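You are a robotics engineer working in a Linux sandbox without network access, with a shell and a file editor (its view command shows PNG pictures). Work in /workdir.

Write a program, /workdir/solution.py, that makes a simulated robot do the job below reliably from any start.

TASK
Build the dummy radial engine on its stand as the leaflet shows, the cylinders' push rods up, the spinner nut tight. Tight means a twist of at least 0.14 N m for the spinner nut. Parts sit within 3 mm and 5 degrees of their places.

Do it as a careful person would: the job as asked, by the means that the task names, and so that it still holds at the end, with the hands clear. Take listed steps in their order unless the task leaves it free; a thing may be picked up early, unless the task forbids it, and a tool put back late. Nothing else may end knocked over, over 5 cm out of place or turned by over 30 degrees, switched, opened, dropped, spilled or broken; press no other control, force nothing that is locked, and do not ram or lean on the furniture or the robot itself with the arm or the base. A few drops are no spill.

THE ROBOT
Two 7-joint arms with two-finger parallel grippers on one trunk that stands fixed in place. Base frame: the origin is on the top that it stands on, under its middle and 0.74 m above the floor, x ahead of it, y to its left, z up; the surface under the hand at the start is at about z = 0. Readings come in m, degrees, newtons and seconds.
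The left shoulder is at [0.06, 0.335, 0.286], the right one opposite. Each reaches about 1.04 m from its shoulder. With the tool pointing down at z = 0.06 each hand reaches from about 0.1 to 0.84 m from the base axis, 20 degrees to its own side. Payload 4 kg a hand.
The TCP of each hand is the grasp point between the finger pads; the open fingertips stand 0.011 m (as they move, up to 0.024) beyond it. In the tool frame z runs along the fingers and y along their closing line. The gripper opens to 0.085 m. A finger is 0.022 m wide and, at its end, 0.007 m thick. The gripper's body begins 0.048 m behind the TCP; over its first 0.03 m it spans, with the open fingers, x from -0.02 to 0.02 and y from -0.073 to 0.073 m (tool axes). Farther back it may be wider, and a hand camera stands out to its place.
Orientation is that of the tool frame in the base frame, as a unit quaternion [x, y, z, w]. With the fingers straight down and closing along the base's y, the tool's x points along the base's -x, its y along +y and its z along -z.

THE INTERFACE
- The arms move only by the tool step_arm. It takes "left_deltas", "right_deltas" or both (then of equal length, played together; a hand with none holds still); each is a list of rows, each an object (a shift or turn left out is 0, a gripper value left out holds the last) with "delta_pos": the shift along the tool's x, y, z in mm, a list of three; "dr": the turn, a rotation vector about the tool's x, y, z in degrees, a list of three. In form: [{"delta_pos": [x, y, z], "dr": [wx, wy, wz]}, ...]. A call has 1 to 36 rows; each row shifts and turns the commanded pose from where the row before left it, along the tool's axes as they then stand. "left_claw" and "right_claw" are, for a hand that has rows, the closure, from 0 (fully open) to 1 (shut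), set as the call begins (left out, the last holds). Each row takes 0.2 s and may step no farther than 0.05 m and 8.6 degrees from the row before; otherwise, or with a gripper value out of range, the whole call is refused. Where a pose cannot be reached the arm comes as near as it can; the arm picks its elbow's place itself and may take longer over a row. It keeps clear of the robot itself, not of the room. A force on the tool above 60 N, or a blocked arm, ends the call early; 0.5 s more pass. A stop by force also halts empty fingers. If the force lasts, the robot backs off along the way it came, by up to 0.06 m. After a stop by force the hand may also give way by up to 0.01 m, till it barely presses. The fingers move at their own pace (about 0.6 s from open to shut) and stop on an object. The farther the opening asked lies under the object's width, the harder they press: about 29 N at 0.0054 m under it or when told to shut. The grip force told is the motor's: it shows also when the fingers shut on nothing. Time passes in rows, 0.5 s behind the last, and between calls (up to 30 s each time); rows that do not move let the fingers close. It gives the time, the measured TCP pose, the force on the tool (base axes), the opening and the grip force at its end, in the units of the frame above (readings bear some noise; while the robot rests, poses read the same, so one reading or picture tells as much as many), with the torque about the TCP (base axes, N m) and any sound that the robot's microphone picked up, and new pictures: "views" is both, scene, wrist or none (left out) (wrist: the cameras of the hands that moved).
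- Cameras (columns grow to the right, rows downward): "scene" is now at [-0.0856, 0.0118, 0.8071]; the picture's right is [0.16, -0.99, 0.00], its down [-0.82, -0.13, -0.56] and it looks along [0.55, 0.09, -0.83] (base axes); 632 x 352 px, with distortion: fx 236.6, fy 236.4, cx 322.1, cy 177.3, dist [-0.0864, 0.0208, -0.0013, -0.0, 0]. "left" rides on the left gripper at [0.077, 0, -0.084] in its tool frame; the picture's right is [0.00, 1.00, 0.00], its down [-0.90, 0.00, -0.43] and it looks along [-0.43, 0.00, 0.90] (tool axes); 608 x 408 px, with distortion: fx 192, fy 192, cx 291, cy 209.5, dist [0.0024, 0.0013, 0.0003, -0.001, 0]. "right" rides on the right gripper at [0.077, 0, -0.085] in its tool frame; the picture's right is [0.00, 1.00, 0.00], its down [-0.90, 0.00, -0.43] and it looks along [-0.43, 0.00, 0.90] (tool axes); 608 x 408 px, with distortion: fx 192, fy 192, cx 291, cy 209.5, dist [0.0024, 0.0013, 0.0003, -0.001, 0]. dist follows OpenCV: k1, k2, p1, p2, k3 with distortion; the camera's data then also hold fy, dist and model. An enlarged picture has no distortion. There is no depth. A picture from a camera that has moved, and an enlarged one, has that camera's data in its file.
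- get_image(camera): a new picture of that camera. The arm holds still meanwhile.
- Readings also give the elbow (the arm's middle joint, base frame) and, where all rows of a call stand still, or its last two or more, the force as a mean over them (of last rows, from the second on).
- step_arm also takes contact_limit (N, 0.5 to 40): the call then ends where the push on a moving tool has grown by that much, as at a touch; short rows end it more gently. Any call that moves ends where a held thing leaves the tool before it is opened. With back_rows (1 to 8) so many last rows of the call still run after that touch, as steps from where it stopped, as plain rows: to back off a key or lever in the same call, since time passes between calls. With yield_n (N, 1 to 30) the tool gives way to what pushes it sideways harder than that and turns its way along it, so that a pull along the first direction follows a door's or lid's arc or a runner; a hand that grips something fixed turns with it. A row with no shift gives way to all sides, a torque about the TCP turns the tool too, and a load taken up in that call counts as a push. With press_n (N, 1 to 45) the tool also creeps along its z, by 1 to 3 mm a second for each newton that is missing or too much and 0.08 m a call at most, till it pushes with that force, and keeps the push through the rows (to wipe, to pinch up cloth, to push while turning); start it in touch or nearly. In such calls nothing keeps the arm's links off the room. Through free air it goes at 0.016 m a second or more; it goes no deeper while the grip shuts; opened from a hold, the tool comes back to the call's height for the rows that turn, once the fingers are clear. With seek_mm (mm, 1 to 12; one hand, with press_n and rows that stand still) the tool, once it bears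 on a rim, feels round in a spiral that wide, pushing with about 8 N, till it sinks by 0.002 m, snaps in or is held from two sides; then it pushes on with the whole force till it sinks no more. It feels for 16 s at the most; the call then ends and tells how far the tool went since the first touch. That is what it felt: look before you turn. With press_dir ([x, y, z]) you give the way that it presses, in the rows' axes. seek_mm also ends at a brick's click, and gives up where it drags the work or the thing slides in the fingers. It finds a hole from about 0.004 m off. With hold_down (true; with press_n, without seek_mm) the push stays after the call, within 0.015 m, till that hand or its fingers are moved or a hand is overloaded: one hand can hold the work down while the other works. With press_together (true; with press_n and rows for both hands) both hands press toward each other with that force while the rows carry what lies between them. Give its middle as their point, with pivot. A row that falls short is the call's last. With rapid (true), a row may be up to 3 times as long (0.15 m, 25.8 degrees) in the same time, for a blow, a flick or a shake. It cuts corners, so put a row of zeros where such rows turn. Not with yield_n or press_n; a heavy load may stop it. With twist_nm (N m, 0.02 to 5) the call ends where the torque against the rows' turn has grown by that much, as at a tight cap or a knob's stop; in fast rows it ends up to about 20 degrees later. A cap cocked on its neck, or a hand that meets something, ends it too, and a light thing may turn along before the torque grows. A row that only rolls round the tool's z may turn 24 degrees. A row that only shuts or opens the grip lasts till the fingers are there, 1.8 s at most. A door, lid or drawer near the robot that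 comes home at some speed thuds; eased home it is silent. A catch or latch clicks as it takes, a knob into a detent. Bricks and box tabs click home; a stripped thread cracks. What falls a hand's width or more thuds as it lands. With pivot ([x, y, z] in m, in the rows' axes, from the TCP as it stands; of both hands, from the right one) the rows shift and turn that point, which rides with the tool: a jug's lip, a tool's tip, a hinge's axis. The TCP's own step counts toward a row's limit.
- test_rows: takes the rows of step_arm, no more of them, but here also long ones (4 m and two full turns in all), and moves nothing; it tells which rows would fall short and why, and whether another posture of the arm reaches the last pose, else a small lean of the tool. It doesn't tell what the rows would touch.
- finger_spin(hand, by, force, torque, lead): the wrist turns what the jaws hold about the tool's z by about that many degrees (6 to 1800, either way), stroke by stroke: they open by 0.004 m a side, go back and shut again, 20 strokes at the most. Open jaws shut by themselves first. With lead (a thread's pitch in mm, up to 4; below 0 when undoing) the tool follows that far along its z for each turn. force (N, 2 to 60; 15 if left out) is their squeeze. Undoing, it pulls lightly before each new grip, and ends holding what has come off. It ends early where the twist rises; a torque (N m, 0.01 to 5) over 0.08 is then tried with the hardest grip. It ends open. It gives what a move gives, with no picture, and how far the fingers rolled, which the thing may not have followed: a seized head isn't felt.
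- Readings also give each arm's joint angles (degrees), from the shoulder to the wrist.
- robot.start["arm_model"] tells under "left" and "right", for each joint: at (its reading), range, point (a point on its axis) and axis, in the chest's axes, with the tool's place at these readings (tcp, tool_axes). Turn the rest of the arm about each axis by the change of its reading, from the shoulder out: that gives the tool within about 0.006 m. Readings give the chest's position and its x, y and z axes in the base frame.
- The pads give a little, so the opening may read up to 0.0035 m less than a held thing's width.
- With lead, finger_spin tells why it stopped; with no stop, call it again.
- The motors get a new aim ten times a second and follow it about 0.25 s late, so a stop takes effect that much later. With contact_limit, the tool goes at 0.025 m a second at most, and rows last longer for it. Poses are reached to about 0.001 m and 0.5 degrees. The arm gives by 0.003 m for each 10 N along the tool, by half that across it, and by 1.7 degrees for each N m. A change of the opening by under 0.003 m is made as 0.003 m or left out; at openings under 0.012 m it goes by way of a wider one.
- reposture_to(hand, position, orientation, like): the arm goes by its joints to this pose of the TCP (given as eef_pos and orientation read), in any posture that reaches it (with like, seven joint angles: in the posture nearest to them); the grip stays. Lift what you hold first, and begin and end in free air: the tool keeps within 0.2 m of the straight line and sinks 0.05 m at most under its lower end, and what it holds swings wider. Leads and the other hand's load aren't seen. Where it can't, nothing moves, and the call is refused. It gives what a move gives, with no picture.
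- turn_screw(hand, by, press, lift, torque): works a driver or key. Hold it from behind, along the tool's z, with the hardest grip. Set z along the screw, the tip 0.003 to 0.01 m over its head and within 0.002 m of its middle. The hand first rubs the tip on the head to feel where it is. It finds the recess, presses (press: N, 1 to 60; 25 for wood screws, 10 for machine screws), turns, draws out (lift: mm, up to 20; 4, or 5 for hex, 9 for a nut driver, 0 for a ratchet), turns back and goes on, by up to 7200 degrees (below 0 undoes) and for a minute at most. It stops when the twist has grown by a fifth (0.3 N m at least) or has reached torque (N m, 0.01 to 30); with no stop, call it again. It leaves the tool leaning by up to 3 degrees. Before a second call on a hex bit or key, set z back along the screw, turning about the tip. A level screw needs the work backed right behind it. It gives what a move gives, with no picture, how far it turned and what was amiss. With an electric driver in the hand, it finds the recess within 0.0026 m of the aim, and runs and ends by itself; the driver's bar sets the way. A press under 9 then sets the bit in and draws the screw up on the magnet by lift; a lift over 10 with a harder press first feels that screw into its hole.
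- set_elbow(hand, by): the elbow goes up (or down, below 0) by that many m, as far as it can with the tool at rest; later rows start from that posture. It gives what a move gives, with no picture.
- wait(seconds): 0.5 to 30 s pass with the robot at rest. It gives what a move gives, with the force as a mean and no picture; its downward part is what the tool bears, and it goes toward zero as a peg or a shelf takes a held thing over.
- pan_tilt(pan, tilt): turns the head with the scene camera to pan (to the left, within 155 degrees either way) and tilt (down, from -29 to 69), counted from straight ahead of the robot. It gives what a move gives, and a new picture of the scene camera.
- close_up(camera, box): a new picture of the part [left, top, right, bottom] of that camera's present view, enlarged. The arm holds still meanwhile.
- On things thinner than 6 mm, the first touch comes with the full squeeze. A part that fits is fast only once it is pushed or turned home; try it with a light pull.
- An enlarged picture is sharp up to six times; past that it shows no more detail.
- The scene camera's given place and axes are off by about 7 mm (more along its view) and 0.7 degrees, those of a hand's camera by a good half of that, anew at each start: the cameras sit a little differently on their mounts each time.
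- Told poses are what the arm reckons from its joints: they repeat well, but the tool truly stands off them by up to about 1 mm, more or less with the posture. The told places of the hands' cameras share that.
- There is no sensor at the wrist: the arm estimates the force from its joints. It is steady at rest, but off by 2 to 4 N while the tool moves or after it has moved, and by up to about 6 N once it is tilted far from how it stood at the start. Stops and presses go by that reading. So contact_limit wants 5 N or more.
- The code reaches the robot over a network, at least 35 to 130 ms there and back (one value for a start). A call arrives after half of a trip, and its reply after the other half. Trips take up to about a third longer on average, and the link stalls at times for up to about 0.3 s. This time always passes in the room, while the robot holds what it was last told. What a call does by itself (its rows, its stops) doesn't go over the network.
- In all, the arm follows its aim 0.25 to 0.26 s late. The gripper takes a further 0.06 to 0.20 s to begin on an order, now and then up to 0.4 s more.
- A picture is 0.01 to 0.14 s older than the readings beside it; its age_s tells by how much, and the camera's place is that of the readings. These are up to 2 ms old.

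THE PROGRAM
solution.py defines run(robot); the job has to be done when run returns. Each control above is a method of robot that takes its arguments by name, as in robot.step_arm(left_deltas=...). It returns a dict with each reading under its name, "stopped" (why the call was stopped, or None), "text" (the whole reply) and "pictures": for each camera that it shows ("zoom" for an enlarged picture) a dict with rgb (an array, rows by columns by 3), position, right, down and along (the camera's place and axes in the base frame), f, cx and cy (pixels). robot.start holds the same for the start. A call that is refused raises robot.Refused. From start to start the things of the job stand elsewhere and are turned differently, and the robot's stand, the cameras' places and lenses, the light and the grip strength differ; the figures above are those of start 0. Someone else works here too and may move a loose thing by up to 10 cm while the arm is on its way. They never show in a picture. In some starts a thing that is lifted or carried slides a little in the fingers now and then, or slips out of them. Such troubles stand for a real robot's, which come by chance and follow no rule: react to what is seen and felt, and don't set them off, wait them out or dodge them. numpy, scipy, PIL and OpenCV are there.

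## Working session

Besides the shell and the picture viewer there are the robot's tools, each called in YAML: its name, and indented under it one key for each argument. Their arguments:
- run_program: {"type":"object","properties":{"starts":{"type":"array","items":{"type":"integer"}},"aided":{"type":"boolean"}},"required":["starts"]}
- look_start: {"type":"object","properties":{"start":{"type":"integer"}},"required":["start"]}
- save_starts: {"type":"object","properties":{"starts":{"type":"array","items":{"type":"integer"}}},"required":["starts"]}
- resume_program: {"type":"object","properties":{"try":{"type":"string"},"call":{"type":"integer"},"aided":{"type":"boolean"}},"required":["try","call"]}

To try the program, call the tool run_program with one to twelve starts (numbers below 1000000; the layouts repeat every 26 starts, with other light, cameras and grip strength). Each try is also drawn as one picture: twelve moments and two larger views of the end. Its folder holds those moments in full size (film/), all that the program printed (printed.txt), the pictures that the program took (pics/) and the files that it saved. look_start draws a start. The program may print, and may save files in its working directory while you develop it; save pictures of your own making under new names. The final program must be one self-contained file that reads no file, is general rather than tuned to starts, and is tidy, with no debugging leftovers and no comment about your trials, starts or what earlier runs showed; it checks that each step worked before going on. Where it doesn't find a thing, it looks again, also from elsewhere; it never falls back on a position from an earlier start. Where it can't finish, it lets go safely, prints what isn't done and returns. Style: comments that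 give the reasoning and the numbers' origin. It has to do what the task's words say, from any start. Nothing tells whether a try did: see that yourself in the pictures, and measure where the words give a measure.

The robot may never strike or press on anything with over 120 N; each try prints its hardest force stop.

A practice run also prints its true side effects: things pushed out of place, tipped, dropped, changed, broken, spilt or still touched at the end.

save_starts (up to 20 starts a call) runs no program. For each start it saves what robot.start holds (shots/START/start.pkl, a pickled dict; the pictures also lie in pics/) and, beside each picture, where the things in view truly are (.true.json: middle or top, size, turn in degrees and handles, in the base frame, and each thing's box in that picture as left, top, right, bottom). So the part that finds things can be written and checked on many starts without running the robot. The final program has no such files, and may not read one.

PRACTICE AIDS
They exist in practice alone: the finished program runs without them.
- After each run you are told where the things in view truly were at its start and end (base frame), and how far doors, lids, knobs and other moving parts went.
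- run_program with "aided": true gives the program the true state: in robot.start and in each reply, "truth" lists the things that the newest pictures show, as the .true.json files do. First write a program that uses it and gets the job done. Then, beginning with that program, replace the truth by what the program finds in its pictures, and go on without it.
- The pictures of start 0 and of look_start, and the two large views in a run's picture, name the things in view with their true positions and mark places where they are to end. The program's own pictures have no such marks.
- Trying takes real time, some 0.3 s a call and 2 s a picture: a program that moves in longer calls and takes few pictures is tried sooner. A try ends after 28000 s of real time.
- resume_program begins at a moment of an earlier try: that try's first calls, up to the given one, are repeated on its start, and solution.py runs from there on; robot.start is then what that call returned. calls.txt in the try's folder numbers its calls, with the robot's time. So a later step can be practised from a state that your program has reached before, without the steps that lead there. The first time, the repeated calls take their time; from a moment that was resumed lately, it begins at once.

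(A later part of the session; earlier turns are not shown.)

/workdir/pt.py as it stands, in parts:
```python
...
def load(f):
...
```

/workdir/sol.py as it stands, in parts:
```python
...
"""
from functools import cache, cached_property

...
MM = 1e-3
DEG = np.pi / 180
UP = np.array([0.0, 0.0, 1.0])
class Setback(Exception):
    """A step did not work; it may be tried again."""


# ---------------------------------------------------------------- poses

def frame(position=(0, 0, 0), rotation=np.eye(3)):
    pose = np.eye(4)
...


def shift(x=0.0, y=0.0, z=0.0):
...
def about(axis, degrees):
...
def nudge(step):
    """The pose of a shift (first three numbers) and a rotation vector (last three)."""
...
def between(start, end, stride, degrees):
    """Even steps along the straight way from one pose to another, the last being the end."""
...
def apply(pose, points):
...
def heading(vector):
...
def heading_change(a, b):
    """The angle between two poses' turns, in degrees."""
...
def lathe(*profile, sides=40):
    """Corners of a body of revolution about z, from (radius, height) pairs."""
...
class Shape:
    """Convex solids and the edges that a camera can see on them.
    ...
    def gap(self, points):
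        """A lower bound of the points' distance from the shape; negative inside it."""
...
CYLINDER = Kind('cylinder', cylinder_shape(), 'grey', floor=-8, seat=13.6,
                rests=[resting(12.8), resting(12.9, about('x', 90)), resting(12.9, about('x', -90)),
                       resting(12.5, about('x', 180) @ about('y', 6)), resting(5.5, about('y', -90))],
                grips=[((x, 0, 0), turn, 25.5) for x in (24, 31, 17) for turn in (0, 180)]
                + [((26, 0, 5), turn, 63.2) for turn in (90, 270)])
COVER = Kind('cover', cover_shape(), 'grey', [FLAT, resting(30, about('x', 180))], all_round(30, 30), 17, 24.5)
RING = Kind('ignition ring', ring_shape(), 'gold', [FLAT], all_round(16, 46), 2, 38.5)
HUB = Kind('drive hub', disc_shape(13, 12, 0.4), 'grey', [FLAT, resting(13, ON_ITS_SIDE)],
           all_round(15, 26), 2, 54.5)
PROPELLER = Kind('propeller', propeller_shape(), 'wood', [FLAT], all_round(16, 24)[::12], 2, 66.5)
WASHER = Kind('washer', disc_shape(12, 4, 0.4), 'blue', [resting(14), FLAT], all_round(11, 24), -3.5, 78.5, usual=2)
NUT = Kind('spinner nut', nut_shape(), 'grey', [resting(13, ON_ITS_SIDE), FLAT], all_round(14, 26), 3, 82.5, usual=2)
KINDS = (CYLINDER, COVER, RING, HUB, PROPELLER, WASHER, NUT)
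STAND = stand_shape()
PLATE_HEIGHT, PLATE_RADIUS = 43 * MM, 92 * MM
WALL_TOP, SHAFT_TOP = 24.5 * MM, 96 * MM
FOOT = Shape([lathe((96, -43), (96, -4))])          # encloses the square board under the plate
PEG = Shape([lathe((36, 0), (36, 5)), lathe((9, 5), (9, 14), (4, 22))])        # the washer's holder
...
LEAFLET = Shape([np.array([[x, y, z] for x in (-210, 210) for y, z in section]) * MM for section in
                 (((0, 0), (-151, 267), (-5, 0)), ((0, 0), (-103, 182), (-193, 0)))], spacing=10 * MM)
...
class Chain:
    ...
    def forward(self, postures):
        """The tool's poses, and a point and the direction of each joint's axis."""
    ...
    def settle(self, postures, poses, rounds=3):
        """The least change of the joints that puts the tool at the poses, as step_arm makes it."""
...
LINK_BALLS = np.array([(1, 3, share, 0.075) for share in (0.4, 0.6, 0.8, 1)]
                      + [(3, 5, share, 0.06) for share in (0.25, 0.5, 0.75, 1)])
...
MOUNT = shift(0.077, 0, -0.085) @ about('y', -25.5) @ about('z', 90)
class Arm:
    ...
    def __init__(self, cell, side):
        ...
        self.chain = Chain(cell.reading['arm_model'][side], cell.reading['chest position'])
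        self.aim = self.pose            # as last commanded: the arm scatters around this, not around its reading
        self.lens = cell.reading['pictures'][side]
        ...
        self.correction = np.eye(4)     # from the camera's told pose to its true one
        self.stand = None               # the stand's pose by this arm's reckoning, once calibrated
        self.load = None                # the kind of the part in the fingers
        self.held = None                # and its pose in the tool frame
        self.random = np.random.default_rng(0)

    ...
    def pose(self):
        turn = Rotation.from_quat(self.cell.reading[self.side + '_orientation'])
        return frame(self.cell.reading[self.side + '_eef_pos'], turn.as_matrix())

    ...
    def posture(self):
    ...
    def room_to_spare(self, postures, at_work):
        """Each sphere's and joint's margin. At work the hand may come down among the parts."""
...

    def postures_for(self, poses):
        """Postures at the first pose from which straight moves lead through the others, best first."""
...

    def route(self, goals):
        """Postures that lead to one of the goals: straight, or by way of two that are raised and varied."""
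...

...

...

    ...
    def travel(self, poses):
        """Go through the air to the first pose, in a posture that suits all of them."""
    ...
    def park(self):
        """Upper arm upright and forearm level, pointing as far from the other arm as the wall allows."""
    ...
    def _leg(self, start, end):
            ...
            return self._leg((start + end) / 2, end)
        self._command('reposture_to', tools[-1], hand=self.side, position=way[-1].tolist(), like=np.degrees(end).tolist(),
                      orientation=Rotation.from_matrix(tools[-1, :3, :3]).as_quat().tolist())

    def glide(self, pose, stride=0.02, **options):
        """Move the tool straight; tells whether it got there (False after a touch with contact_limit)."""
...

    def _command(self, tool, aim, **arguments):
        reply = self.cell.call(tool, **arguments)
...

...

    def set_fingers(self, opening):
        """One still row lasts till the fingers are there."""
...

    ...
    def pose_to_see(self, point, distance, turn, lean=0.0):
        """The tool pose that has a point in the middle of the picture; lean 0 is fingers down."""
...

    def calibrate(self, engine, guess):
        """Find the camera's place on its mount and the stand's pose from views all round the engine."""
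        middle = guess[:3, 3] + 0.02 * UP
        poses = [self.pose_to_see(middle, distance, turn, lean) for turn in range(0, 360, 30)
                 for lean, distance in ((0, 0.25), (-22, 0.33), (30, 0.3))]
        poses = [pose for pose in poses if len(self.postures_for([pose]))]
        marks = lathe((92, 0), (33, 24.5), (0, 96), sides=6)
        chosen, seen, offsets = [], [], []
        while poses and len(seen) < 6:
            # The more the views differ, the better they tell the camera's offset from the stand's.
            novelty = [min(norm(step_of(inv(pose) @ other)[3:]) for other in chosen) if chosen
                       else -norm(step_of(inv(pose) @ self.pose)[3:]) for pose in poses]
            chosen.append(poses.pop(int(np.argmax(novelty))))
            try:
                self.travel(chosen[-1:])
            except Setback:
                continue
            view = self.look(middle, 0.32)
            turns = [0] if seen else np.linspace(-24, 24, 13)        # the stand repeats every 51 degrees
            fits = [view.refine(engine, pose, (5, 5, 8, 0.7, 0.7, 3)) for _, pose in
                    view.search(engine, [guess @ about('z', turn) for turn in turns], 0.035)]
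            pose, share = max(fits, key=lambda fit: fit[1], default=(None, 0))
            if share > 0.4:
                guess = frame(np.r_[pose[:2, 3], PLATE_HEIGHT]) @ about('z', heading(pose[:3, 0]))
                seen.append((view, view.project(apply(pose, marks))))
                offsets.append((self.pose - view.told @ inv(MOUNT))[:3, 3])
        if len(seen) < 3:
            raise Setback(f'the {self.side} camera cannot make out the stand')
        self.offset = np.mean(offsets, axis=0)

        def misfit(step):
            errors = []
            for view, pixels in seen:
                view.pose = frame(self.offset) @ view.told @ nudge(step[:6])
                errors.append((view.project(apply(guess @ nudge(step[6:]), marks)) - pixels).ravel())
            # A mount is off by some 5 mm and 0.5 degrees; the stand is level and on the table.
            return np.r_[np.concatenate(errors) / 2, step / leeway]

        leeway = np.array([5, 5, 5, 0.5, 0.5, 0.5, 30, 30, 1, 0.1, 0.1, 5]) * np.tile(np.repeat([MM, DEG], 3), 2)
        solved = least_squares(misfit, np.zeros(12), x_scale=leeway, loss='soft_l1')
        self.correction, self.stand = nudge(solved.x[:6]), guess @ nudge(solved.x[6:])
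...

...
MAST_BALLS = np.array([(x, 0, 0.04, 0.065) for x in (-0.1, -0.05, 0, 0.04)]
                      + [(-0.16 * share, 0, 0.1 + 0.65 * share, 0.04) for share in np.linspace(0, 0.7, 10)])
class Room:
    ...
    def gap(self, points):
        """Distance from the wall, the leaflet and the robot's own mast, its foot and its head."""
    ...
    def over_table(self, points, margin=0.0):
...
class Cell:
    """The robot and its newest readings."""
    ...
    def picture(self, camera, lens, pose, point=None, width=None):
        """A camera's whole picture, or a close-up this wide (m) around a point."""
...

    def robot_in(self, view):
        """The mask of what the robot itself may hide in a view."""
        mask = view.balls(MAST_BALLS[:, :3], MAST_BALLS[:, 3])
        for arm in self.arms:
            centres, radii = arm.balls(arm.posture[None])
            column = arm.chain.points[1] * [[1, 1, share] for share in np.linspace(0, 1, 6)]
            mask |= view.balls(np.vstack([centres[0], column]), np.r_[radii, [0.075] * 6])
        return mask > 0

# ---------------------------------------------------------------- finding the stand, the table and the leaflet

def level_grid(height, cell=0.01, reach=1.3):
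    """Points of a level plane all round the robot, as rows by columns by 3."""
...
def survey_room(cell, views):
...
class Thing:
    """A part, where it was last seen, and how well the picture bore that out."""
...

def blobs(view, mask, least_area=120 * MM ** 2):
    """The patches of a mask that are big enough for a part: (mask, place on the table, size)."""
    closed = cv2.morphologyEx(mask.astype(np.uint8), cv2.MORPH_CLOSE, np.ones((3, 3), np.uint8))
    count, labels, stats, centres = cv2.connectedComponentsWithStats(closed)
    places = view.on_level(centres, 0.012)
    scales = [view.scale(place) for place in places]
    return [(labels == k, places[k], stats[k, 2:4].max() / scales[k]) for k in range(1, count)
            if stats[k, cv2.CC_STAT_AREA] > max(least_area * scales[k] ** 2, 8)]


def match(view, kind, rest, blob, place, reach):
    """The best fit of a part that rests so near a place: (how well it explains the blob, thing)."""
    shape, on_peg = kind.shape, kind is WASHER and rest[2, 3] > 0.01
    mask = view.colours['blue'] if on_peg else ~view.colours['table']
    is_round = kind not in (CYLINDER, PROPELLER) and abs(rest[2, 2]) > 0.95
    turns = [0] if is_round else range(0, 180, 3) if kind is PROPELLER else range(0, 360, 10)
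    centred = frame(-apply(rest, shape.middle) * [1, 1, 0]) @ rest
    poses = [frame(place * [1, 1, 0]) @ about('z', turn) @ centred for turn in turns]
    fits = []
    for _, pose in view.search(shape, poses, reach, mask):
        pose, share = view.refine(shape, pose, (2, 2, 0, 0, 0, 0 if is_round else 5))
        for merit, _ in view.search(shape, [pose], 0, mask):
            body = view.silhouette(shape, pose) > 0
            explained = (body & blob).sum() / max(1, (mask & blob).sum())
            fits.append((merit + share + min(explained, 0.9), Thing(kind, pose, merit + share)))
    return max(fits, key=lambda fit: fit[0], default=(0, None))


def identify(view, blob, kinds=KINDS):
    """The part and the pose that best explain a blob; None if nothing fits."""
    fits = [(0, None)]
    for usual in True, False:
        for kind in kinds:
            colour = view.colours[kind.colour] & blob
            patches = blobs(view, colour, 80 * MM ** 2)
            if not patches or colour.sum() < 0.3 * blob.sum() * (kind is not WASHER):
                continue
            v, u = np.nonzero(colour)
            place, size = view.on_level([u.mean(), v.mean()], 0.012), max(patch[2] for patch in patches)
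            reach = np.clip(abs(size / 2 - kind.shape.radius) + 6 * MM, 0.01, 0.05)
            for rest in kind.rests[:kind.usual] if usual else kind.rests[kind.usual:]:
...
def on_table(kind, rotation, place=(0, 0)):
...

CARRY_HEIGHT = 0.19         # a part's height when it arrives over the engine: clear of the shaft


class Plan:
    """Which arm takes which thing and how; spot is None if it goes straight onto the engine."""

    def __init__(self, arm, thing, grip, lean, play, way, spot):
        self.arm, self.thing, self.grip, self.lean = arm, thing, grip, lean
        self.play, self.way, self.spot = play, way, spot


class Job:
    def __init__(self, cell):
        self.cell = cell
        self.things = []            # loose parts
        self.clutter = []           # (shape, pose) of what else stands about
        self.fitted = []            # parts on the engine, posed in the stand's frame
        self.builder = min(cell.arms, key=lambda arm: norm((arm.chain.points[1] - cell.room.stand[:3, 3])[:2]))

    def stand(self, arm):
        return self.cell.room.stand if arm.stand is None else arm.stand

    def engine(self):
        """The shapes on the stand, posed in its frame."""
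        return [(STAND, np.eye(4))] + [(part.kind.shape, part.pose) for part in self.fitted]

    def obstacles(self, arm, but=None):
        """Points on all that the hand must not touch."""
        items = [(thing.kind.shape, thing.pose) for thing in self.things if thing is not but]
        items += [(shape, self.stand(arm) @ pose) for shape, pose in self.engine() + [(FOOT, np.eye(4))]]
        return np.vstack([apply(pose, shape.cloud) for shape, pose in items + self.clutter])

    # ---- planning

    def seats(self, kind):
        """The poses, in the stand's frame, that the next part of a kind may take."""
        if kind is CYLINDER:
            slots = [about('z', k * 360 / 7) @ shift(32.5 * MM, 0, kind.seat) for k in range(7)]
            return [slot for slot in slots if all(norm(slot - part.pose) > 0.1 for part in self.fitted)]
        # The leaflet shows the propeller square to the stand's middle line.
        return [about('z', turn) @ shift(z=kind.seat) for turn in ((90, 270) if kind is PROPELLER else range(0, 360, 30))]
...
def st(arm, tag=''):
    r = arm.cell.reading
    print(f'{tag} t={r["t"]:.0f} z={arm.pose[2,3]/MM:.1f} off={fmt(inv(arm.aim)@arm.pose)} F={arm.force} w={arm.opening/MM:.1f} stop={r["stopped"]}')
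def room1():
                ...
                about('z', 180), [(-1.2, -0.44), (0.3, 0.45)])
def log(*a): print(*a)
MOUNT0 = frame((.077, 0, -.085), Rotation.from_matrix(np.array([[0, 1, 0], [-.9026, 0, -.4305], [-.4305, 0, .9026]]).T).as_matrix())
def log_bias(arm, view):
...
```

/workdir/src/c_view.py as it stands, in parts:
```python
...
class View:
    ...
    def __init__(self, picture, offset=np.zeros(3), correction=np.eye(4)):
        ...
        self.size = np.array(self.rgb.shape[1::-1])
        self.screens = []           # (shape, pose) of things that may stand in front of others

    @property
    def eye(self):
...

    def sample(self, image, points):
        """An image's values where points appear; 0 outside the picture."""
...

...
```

View /workdir/tmp/m.png

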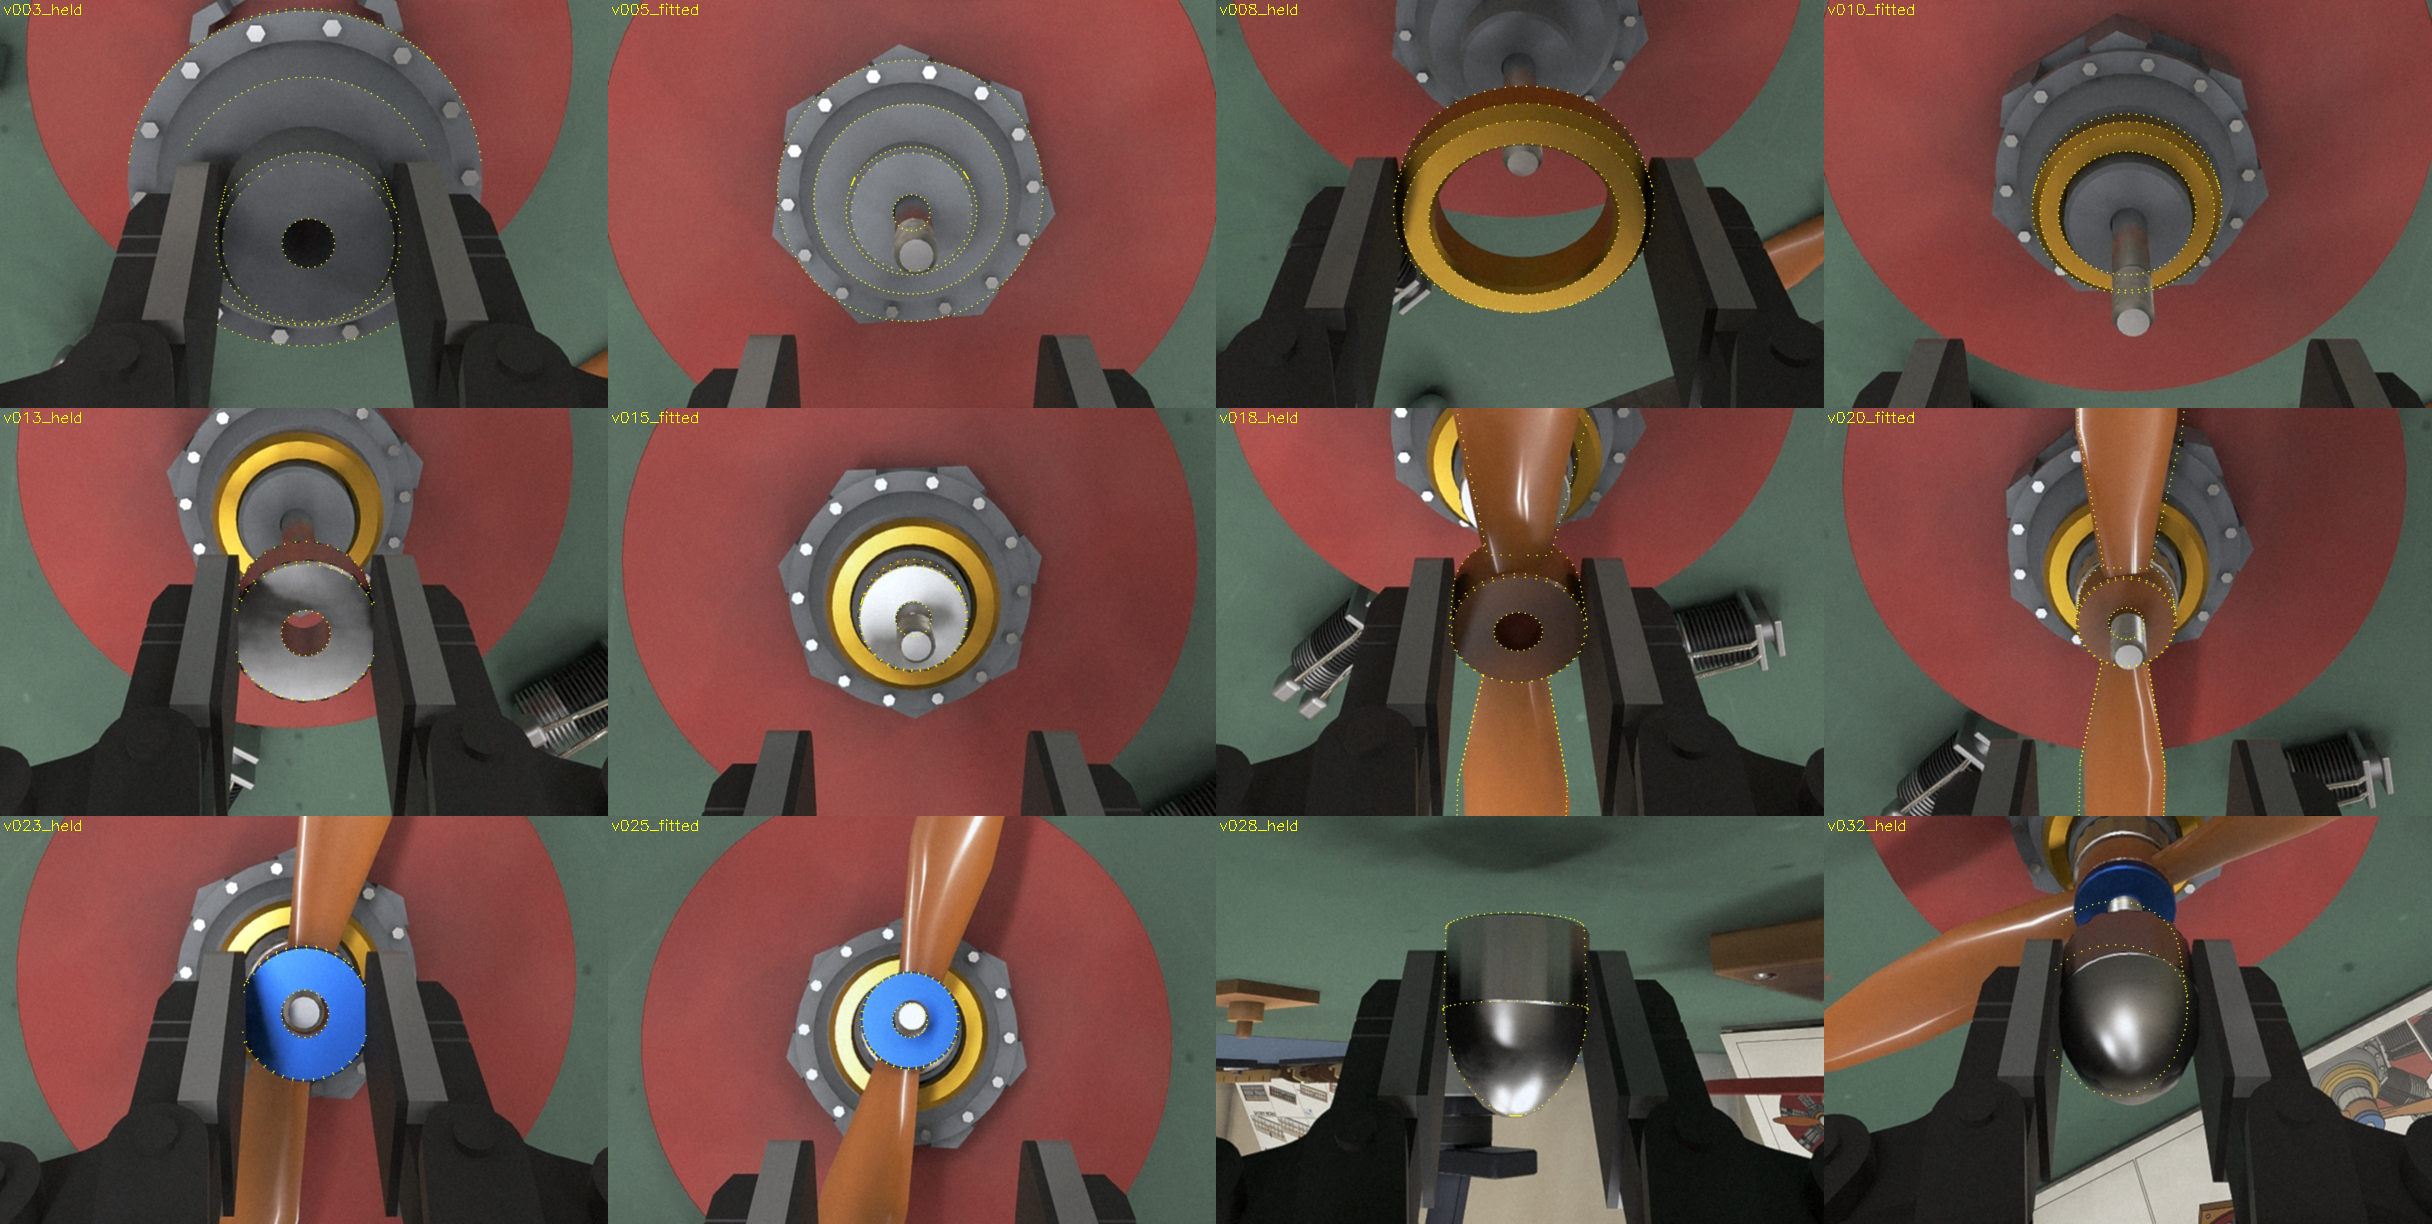

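```bash
cd /workdir && python - <<'E'
p='/workdir/src/f_survey.py'; s=open(p).read()
s=s[:s.index('def blobs(')]+'''def blobs(view, mask, least_area=120 * MM ** 2):
    """The patches of a mask that are big enough for a part: (mask, place on the table, size)."""
    closed = cv2.morphologyEx(mask.astype(np.uint8), cv2.MORPH_CLOSE, np.ones((3, 3), np.uint8))
    count, labels, stats, centres = cv2.connectedComponentsWithStats(closed)
    places, found = view.on_level(centres, 0.012), []
    thickness = cv2.distanceTransform(closed, cv2.DIST_L2, 3)
    for k in range(1, count):
        scale = view.scale(places[k])
        if stats[k, cv2.CC_STAT_AREA] > max(least_area * scale ** 2, 8) and thickness[labels == k].max() > 2.5 * MM * scale:
            found.append((labels == k, places[k], stats[k, 2:4].max() / scale))
    return found


def match(view, kind, rest, blob, place, reach):
    """The best fit of a part that rests so near a place: (how well it explains the blob, thing).

    A thing's merit adds up its edges' response, its silhouette's contrast and the share of edges
    that agree. True parts reach 1.6 to 2.5, other things about 1.4.
    """
    shape, on_peg = kind.shape, kind is WASHER and rest[2, 3] > 0.01
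    mask = view.colours['blue'] if on_peg else ~view.colours['table']
    is_round = kind not in (CYLINDER, PROPELLER) and abs(rest[2, 2]) > 0.95
    turns = [0] if is_round else range(0, 180, 3) if kind is PROPELLER else range(0, 360, 10)
    centred = frame(-apply(rest, shape.middle) * [1, 1, 0]) @ rest
    poses = [frame(place * [1, 1, 0]) @ about('z', turn) @ centred for turn in turns]
    fits = [(0, None)]
    for _, pose in view.search(shape, poses, reach, mask):
        pose, share = view.refine(shape, pose, (2, 2, 0, 0, 0, 0 if is_round else 5))
        body = view.silhouette(shape, pose) > 0
        explained = (body & blob).sum() / max(1, (mask & blob).sum())
        if explained > 0.2 and view.colours[kind.colour][body].mean() > 0.3:
            fits += [(merit + share + min(explained, 0.9) - 0.2 * on_peg, Thing(kind, pose, merit + share))
                     for merit, _ in view.search(shape, [pose], 0, mask)]
    return max(fits, key=lambda fit: fit[0])


def identify(view, blob):
    """The part and the pose that best explain a blob; None if nothing fits."""
    fits = [(0, None)]
    for usual in True, False:
        for kind in KINDS:
            colour = view.colours[kind.colour] & blob
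            patches = blobs(view, colour, 80 * MM ** 2)
            if not patches or colour.sum() < 0.25 * blob.sum() * (kind is not WASHER):
                continue
            v, u = np.nonzero(colour)
            place, size = view.on_level([u.mean(), v.mean()], 0.012), max(patch[2] for patch in patches)
            reach = np.clip(abs(size / 2 - kind.shape.radius) + 6 * MM, 0.01, 0.05)
            for rest in kind.rests[:kind.usual] if usual else kind.rests[kind.usual:]:
                score, thing = match(view, kind, rest, blob, place, reach)
                # A part lies in an unusual way only after a fall, so that has to fit clearly better.
                fits.append((score - 0.15 * (not usual), thing))
        if max(fit[0] for fit in fits) > 2.9:
            break
    RIVALS[:] = [(f[1].kind.name[:3], float(round(f[0], 2))) for f in sorted(fits, key=lambda item: -item[0])[:3] if f[1]]  # DEV
    thing = max(fits, key=lambda fit: fit[0])[1]
    return thing if thing and thing.merit > 1.5 else None


def grown(mask, pixels):
    return cv2.dilate(mask.astype(np.uint8), np.ones((2 * int(pixels) + 3,) * 2, np.uint8)) > 0


class Bench:
    """What lies on the table and what sits on the engine."""

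    def __init__(self, cell):
        self.cell, self.room = cell, cell.room
        self.things, self.fitted = [], []
        self.peg = []               # the (shape, pose) of the washer's holder, once it has been seen

    def engine(self):
        return [(STAND, self.room.stand)] + [(part.kind.shape, part.pose) for part in self.fitted]

    def obstacles(self, but=None):
        """Points on all that the hand must not touch."""
        items = [(thing.kind.shape, thing.pose) for thing in self.things if thing is not but]
        items += self.engine() + [(FOOT, self.room.stand)] + self.peg
        return np.vstack([apply(pose, shape.cloud) for shape, pose in items])

    def open_table(self, view):
        """The mask of the table's top as far as nothing but loose parts can hide it."""
        pixels = np.stack(np.meshgrid(*map(np.arange, view.size)), -1)
        green = view.colours['table'] & self.room.over_table(view.on_level(pixels, 0), -0.03)
        green, top = cv2.morphologyEx(green.astype(np.uint8), cv2.MORPH_OPEN, np.ones((5, 5), np.uint8)), view.blank()
        if green.any():
            cv2.fillConvexPoly(top, cv2.convexHull(cv2.findNonZero(green)), 1)
        hidden = grown(top == 0, 1) | self.cell.robot_in(view)
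        for shape, pose in self.engine() + [(FOOT, self.room.stand), (LEAFLET, self.room.leaflet)]:
            hidden |= grown(view.silhouette(shape, pose), (8 if shape is LEAFLET else 3) * MM * view.scale(pose[:3, 3]))
        return ~hidden

    def unexplained(self, view, open_table):
        """Blobs on the table that no known thing accounts for."""
        known = view.blank() > 0
        for shape, pose in self.peg:
            known |= grown(view.silhouette(shape, pose), 2) & ~view.colours['blue']
        for thing in self.things:
            known |= grown(view.silhouette(thing.kind.shape, thing.pose), 4 * MM * view.scale(thing.middle))
        return [blob for blob in blobs(view, open_table & ~view.colours['table'] & ~known) if blob[2] < 0.3]

    def survey(self, camera, around, radius):
        """Bring the things near a point up to date: forget those that are gone, identify what is new."""
        whole = camera.look()
        open_table = self.open_table(whole)
        for thing in [thing for thing in self.things if norm(thing.middle - around) < radius]:
            body = whole.silhouette(thing.kind.shape, thing.pose) > 0
            if camera in self.cell.arms and (body & open_table & whole.colours['table']).sum() > 0.45 * body.sum():
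                self.things.remove(thing)
                log('gone', thing.kind.name, thing.middle.round(3))  # DEV
        queue = sorted((blob[1:] for blob in self.unexplained(whole, open_table) if norm(blob[1] - around) < radius),
                       key=lambda blob: norm(blob[0] - around))
        log_survey(self, whole, open_table, queue)  # DEV
        while queue:
            place, size = queue.pop(0)
            view = camera.look(place, max(0.16, 2 * size, 0.6 * norm(place - whole.eye)))
            self.read(view, place, around, radius)
            queue = [blob for blob in queue if not view.frames(*blob)]

    def read(self, view, target, around, radius):
        """Identify the new blobs in a close-up; one of parts that touch falls apart in a second round."""
        open_table, tried = self.open_table(view), []
        while fresh := [blob for blob in self.unexplained(view, open_table) if norm(blob[1] - around) < radius
                        and (view.frames(*blob[1:]) or norm(blob[1] - target) < 0.03)
                        and all(norm(blob[1] - place) > 5 * MM for place in tried)]:
            blob, place, _ = min(fresh, key=lambda blob: norm(blob[1] - target))
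            tried.append(place)
            thing = identify(view, blob)
            log_found(view, blob, thing)  # DEV
            if thing:
                self.things = [old for old in self.things if norm(old.middle - thing.middle) > 0.024] + [thing]
                if thing.kind is WASHER and thing.pose[2, 3] > 0.01:
                    self.peg = [(PEG, frame(thing.pose[:3, 3] * [1, 1, 0]))]

    def refine_leaflet(self, view):
        """A calibrated hand camera places the leaflet better than the head does."""
        mask = np.where(self.cell.robot_in(view), 0.5, ~view.colours['table'])
        poses = [self.room.leaflet @ about('z', turn) for turn in range(-4, 5)]
        for merit, pose in view.search(LEAFLET, poses, 0.04, mask, keep=1):
            log('leaflet', round(merit, 2), fmt(inv(self.room.leaflet) @ pose))  # DEV
            if merit > 0.9:
                self.room.leaflet = pose
'''
open(p,'w').write(s)

p='/workdir/src/c_view.py'; s=open(p).read()
s=s.replace('''    def sample(self''','''    def frames(self, place, size):
        """Whether a thing of this size is wholly in the picture."""
        return self.shows(place, (size / 2 + 5 * MM) * self.scale(place))

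    def sample(self''')
s=s.replace('''        self.screens = []           # (shape, pose) of things that may stand in front of others
''','''        self.screens = []           # (shape, pose) of things that may stand in front of others
        self.tool = None            # the pose of the hand that carries the camera
''')
open(p,'w').write(s)

p='/workdir/src/e_cell.py'; s=open(p).read()
s=s[:s.index('    def robot_in(')]+'''    def robot_in(self, view):
        """The mask of what the robot itself may hide in a view."""
        mask = view.balls(MAST_BALLS[:, :3], MAST_BALLS[:, 3])
        for arm in self.arms:
            centres, radii = arm.balls(arm.posture[None])
            count = len(LINK_BALLS) if norm(view.eye - arm.pose[:3, 3]) < 0.15 else None    # not the camera's own hand
            column = arm.chain.points[1] * [[1, 1, share] for share in np.linspace(0, 1, 8)]
            mask |= view.balls(np.vstack([column, centres[0, :count]]), np.r_[[0.06] * 8, radii[:count]])
        for shape, pose in view.screens:
            mask |= view.silhouette(shape, pose)
        return mask > 0
'''
open(p,'w').write(s)

p='/workdir/src/d_arm.py'; s=open(p).read()
s=s.replace('''        self.aim = self.pose            # as last''','''        self.level = 0.0                # the table's height by this arm's readings; poses here are free of it
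        self.aim = self.pose            # as last''')
s=s.replace('''        self.stand = None               # the stand's pose by this arm's reckoning, once calibrated
''','')
s=s.replace("return frame(self.cell.reading[self.side + '_eef_pos'], turn.as_matrix())","return frame(self.cell.reading[self.side + '_eef_pos'] - self.level * UP, turn.as_matrix())")
a=s.index('    def postures_for('); b=s.index('    def route(')
s=s[:a]+'''    def follow(self, starts, poses):
        """The postures from which straight moves lead through the poses, and each one's least margin."""
        postures, least = starts, np.full(len(starts), 0.06)
        for pose in [step for a, b in zip(poses, poses[1:]) for step in between(a, b, 0.03, 8)]:
            if len(postures):
                postures, reached = self.chain.settle(postures, pose)
                least = np.minimum(least, self.room_to_spare(postures, True).min(1))
                good = reached & (least > 0) & (postures[:, 3] > 12 * DEG)      # a straight elbow stalls
                starts, postures, least = starts[good], postures[good], least[good]
        return starts, least

    def postures_for(self, poses):
        """Postures in free air at the first pose that suit all the poses, best first."""
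        starts = self.chain.postures(poses[0])
        if len(starts):
            starts = starts[self.room_to_spare(starts, False).min(1) > 0]
        starts, least = self.follow(starts, [poses[0], *poses])
        elbow_height = self.chain.forward(starts)[1][:, 3, 2] if len(starts) else 0
        cost = norm((starts - self.posture) * [1, 1, 1, 1, 0.7, 1, 0.4], axis=1) - 10 * least - 2 * elbow_height
        return starts[np.argsort(cost)]

    def is_near(self, pose):
        return norm((pose - self.aim)[:3, 3]) < 0.025 and heading_change(pose, self.aim) < 17

    def can_glide(self, poses):
        return len(self.follow(self.posture[None], [self.aim, *poses])[0]) > 0

'''+s[b:]
s=s.replace('''        self._command('reposture_to', tools[-1], hand=self.side, position=way[-1].tolist(), like=np.degrees(end).tolist(),
                      orientation=Rotation.from_matrix(tools[-1, :3, :3]).as_quat().tolist())''','''        self.command('reposture_to', shift(z=-self.level) @ tools[-1], hand=self.side, position=way[-1].tolist(),
                     orientation=Rotation.from_matrix(tools[-1, :3, :3]).as_quat().tolist(), like=np.degrees(end).tolist())''')
s=s.replace("self._command(","self.command(")
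a=s.index('    def _command('); b=s.index('    def set_fingers(')
s=s[:a]+'''    def command(self, tool, aim, **arguments):
        """Make a move toward an aim (None if the robot feels its own way); False if it ended early."""
        reply = self.cell.call(tool, **arguments)
        short = reply['stopped'] is None and 'out of reach' in reply['text']
        self.aim = self.pose if aim is None or reply['stopped'] or short else aim
        if self.load and self.opening < 0.012:
            lost, self.load = self.load, None
            raise Setback(f'the {lost.name} slipped out')
        if short or (reply['stopped'] and aim is not None and 'contact_limit' not in arguments):
            raise Setback(f'the {self.side} arm was stopped: {reply["stopped"] or "out of reach"}')
        return reply['stopped'] is None

    def rise(self, height):
        self.glide(shift(z=height) @ self.aim)

    def press_down(self, rows, force, **options):
        down = self.aim[:3, :3].T @ -UP
        self.command('step_arm', None, **{self.side + '_deltas': rows}, press_n=force, press_dir=down.tolist(), **options)

'''+s[b:]
a=s.index('    def calibrate(')
s=s[:a]+'''    def calibrate(self, engine, guess):
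        """Find the camera's place on its mount from views all round the engine; gives the stand's pose."""
        middle = guess[:3, 3] + 0.02 * UP
        poses = [self.pose_to_see(middle, distance, turn, lean) for turn in range(0, 360, 30)
                 for lean, distance in ((0, 0.25), (-22, 0.33), (30, 0.3))]
        poses = [pose for pose in poses if len(self.postures_for([pose]))]
        marks = lathe((92, 0), (33, 24.5), (0, 96), sides=6)
        chosen, seen, offsets = [], [], []
        while poses and len(seen) < 6 and len(chosen) < 12:
            # The more the views differ, the better they tell the camera's offset from the stand's.
            novelty = [min(heading_change(pose, other) for other in chosen) if chosen
                       else -heading_change(pose, self.pose) for pose in poses]
            chosen.append(poses.pop(int(np.argmax(novelty))))
            try:
                self.travel(chosen[-1:])
            except Setback:
                continue
            view = self.look(middle, 0.32)
            turns = [0] if seen else np.linspace(-24, 24, 13)        # the stand repeats every 51 degrees
            fits = [view.refine(engine, pose, (5, 5, 8, 0.7, 0.7, 3)) for _, pose in
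                    view.search(engine, [guess @ about('z', turn) for turn in turns], 0.035)]
            pose, share = max(fits, key=lambda fit: fit[1], default=(None, 0))
            log_share(share)  # DEV
            if share > 0.4:
                guess = frame(np.r_[pose[:2, 3], PLATE_HEIGHT]) @ about('z', heading(pose[:3, 0]))
                seen.append((view, view.project(apply(pose, marks))))
                offsets.append((self.pose - view.told @ inv(MOUNT))[:3, 3])
        if len(seen) < 3:
            raise Setback(f'the {self.side} camera cannot make out the stand')
        offset = np.mean(offsets, axis=0)

        def misfit(step):
            errors = []
            for view, pixels in seen:
                view.pose = frame(offset) @ view.told @ nudge(step[:6])
                errors.append((view.project(apply(guess @ nudge(step[6:]), marks)) - pixels).ravel())
            # A mount is off by some 5 mm and 0.5 degrees; the stand is level and on the table.
            return np.r_[np.concatenate(errors) / 2, step / leeway]

        leeway = np.array([5, 5, 5, 0.5, 0.5, 0.5, 30, 30, 1, 0.1, 0.1, 5]) * np.tile(np.repeat([MM, DEG], 3), 2)
        solved = least_squares(misfit, np.zeros(12), x_scale=leeway, loss='soft_l1')
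        stand = guess @ nudge(solved.x[6:])
        above = stand[2, 3] - PLATE_HEIGHT
        self.correction, self.offset, self.level = nudge(solved.x[:6]), offset - above * UP, self.level + above
        self.aim = shift(z=-above) @ self.aim
        log('calibrated', self.side, SHARES, (offset / MM).round(2), fmt(self.correction), fmt(stand), np.std(solved.fun[:-12] * 2).round(2))  # DEV
        return frame(stand[:3, 3] - above * UP) @ about('z', heading(stand[:3, 0]))
'''
open(p,'w').write(s)

p='/workdir/src/g_plan.py'; s=open(p).read()
s+='''

CARRY_HEIGHT = 0.19         # a part's height when it arrives over the engine: clear of the shaft
NUT_START = 150             # degrees that the nut is turned under a light push, so that its thread catches


class Plan:
    """Which arm takes which thing, how, and whether only to fetch it to a better place."""

    def __init__(self, arm, thing, grasp, play, fetch):
        self.arm, self.thing, self.grasp, self.play, self.fetch = arm, thing, grasp, play, fetch
        self.way = None


class Planner:
    """The arm nearer to the stand builds. Parts that it cannot take as it needs them are first
    fetched, by either arm, to a free spot."""

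    def __init__(self, bench):
        self.bench, self.room, self.arms = bench, bench.room, bench.cell.arms
        self.builder = min(self.arms, key=lambda arm: norm((arm.chain.points[1] - self.room.stand[:3, 3])[:2]))

    def seats(self, kind):
        """The poses that the next part of a kind may take."""
        stand = self.room.stand
        if kind is CYLINDER:
            slots = [stand @ about('z', k * 360 / 7) @ shift(32.5 * MM, 0, kind.seat) for k in range(7)]
            return [slot for slot in slots if all(norm(slot - part.pose) > 0.1 for part in self.bench.fitted)]
        # The leaflet shows the propeller square to the stand's middle line.
        turns = (90, 270) if kind is PROPELLER else range(0, 360, 30)
        return [stand @ about('z', turn) @ shift(z=kind.seat) for turn in turns]

    def way_to_seat(self, kind, tool, span, points):
        """(seat, the tool's way there and back) for a part that is held so; None if there is none."""
        for seat in sorted(self.seats(kind), key=lambda seat: heading_change(self.builder.pose, seat @ tool)):
            home = seat @ tool
            end = home @ about('z', NUT_START + 20) if kind is NUT else home
            way = [shift(z=CARRY_HEIGHT - seat[2, 3]) @ home, home, end, end @ shift(z=-0.07)]
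            if len(self.builder.postures_for(way)) and clearance(shift(z=4 * MM) @ home, span, 8 * MM, points) > 0:
                return seat, way
        return None

    def free_spots(self, thing, points):
        """Bare places in the builder's easy reach, the nearest to a thing first."""
        room = self.room
        spots = np.mgrid[-0.3:0.8:0.03, -0.9:0.9:0.03, 0:1].reshape(3, -1).T
        reach, to_stand = (norm((spots - point)[:, :2], axis=1) for point in (self.builder.chain.points[1], room.stand[:3, 3]))
        spots = spots[(reach > 0.33) & (reach < 0.62) & (to_stand > 0.17) & (to_stand < 0.45)
                      & room.over_table(spots, 0.06) & (room.gap(spots + 0.1 * UP) > 0.11)]
        spare = KDTree(points[:, :2]).query(spots[:, :2])[0] - min(thing.kind.shape.radius, 0.05)
        cost = norm(spots - thing.middle, axis=1) - 5 * np.minimum(spare, 0.05)
        return spots[spare > 0.025][np.argsort(cost[spare > 0.025])]

    def way_to_spot(self, arm, thing, rest, tool, span, points):
        """(pose, the tool's way there and back) for setting a part down in a rest pose; None if there is none."""
        spots, kind = self.free_spots(thing, points), thing.kind
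        for some in spots[:8], spots[8::6]:
            for turn in 0, 45, -45, 90, -90, 135, -135, 180:
                for place in some:
                    pose = on_table(kind, about('z', turn) @ rest, place)
                    way = [shift(z=0.1) @ pose @ tool, pose @ tool, pose @ tool @ shift(z=-0.07)]
                    if (len(arm.postures_for(way)) and clearance(way[1], span, 12 * MM, points) > 8 * MM
                            and all(norm(points - apply(pose, centre), axis=1).min() > radius + 0.01
                                    and self.room.over_table(apply(pose, centre), 0.03)
                                    for centre, radius in kind.balls)):
                        return pose, way
        return None

    @staticmethod
    def way_to_pick(arm, tool):
        """In along the fingers from as near as the air is free, and out straight up."""
        for height in 0.08, 0.14:
            way = [tool @ shift(z=-height), tool, shift(z=height) @ tool]
            if len(arm.postures_for(way)):
                return way
        return None

    def options(self, thing):
        """(cost, plan) for all ways to pick a thing up that keep the hand off its neighbours."""
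        points, kind = self.bench.obstacles(but=thing), thing.kind
        points = points[norm(points - thing.middle, axis=1) < 0.2]
        for grip in kind.grips:
            for lean in 0, 15, -15, 30, -30, 45, -45:
                grasp = Grasp(thing, grip, lean)
                if not grasp.possible:
                    continue
                tool = thing.pose @ grasp.tool
                room, play = max((min(clearance(tool, grasp.span, play, points), 6 * MM) + play / 4, play)
                                 for play in (16 * MM, 8 * MM))
                if room < play / 4:
                    continue
                # Costs are in degrees of lean. Upright fingers are best and a low camera is worst;
                # then come room for the fingers, the kind's first grip, and a hand that is there already.
                cost = max(lean, -1.5 * lean) + 6 * (10 - room / MM) + 30 * max(0.0, 1.8 - thing.merit)
                cost += (norm(grip[0] - kind.grips[0][0]) + (grip[2] - kind.grips[0][2]) / 2) / MM
                direct = thing.upright and not (kind is CYLINDER and grasp.turn or kind is NUT and lean)
                for arm in self.arms:
                    there = any(arm.is_near(tool @ shift(z=-height)) for height in (0.08, 0.14))
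                    extra = 25 * (arm is not self.builder) + heading_change(arm.pose, tool) / 30 - 12 * there
                    for fetch in (True, False) if direct and arm is self.builder else (True,):
                        yield cost + extra + 60 * fetch, Plan(arm, thing, grasp, play, fetch)

    def plan(self, things):
        """The cheapest of the options for some things that the arms can carry out; None if there is none."""
        for _, plan in sorted((option for thing in things for option in self.options(thing)), key=lambda o: o[0]):
            thing, grasp = plan.thing, plan.grasp
            plan.way = self.way_to_pick(plan.arm, thing.pose @ grasp.tool)
            if plan.way is None:
                continue
            points = self.bench.obstacles(but=thing)
            if (self.way_to_spot(plan.arm, thing, grasp.rest, grasp.tool, grasp.span, points) if plan.fetch
                    else self.way_to_seat(thing.kind, grasp.tool, grasp.span, points)):
                return plan
        return None
'''
open(p,'w').write(s)
E
cat > src/h_job.py <<'E'

# ---------------------------------------------------------------- the job

STEPS = [CYLINDER] * 7 + [COVER, RING, HUB, PROPELLER, WASHER, NUT]
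NUT_TORQUE = 0.25           # N m: the 0.14 asked for, and the 0.1 by which the wrist's reading may err
NUT_PITCH = 1.25            # mm, an M8 thread


class Job:
    def __init__(self, cell):
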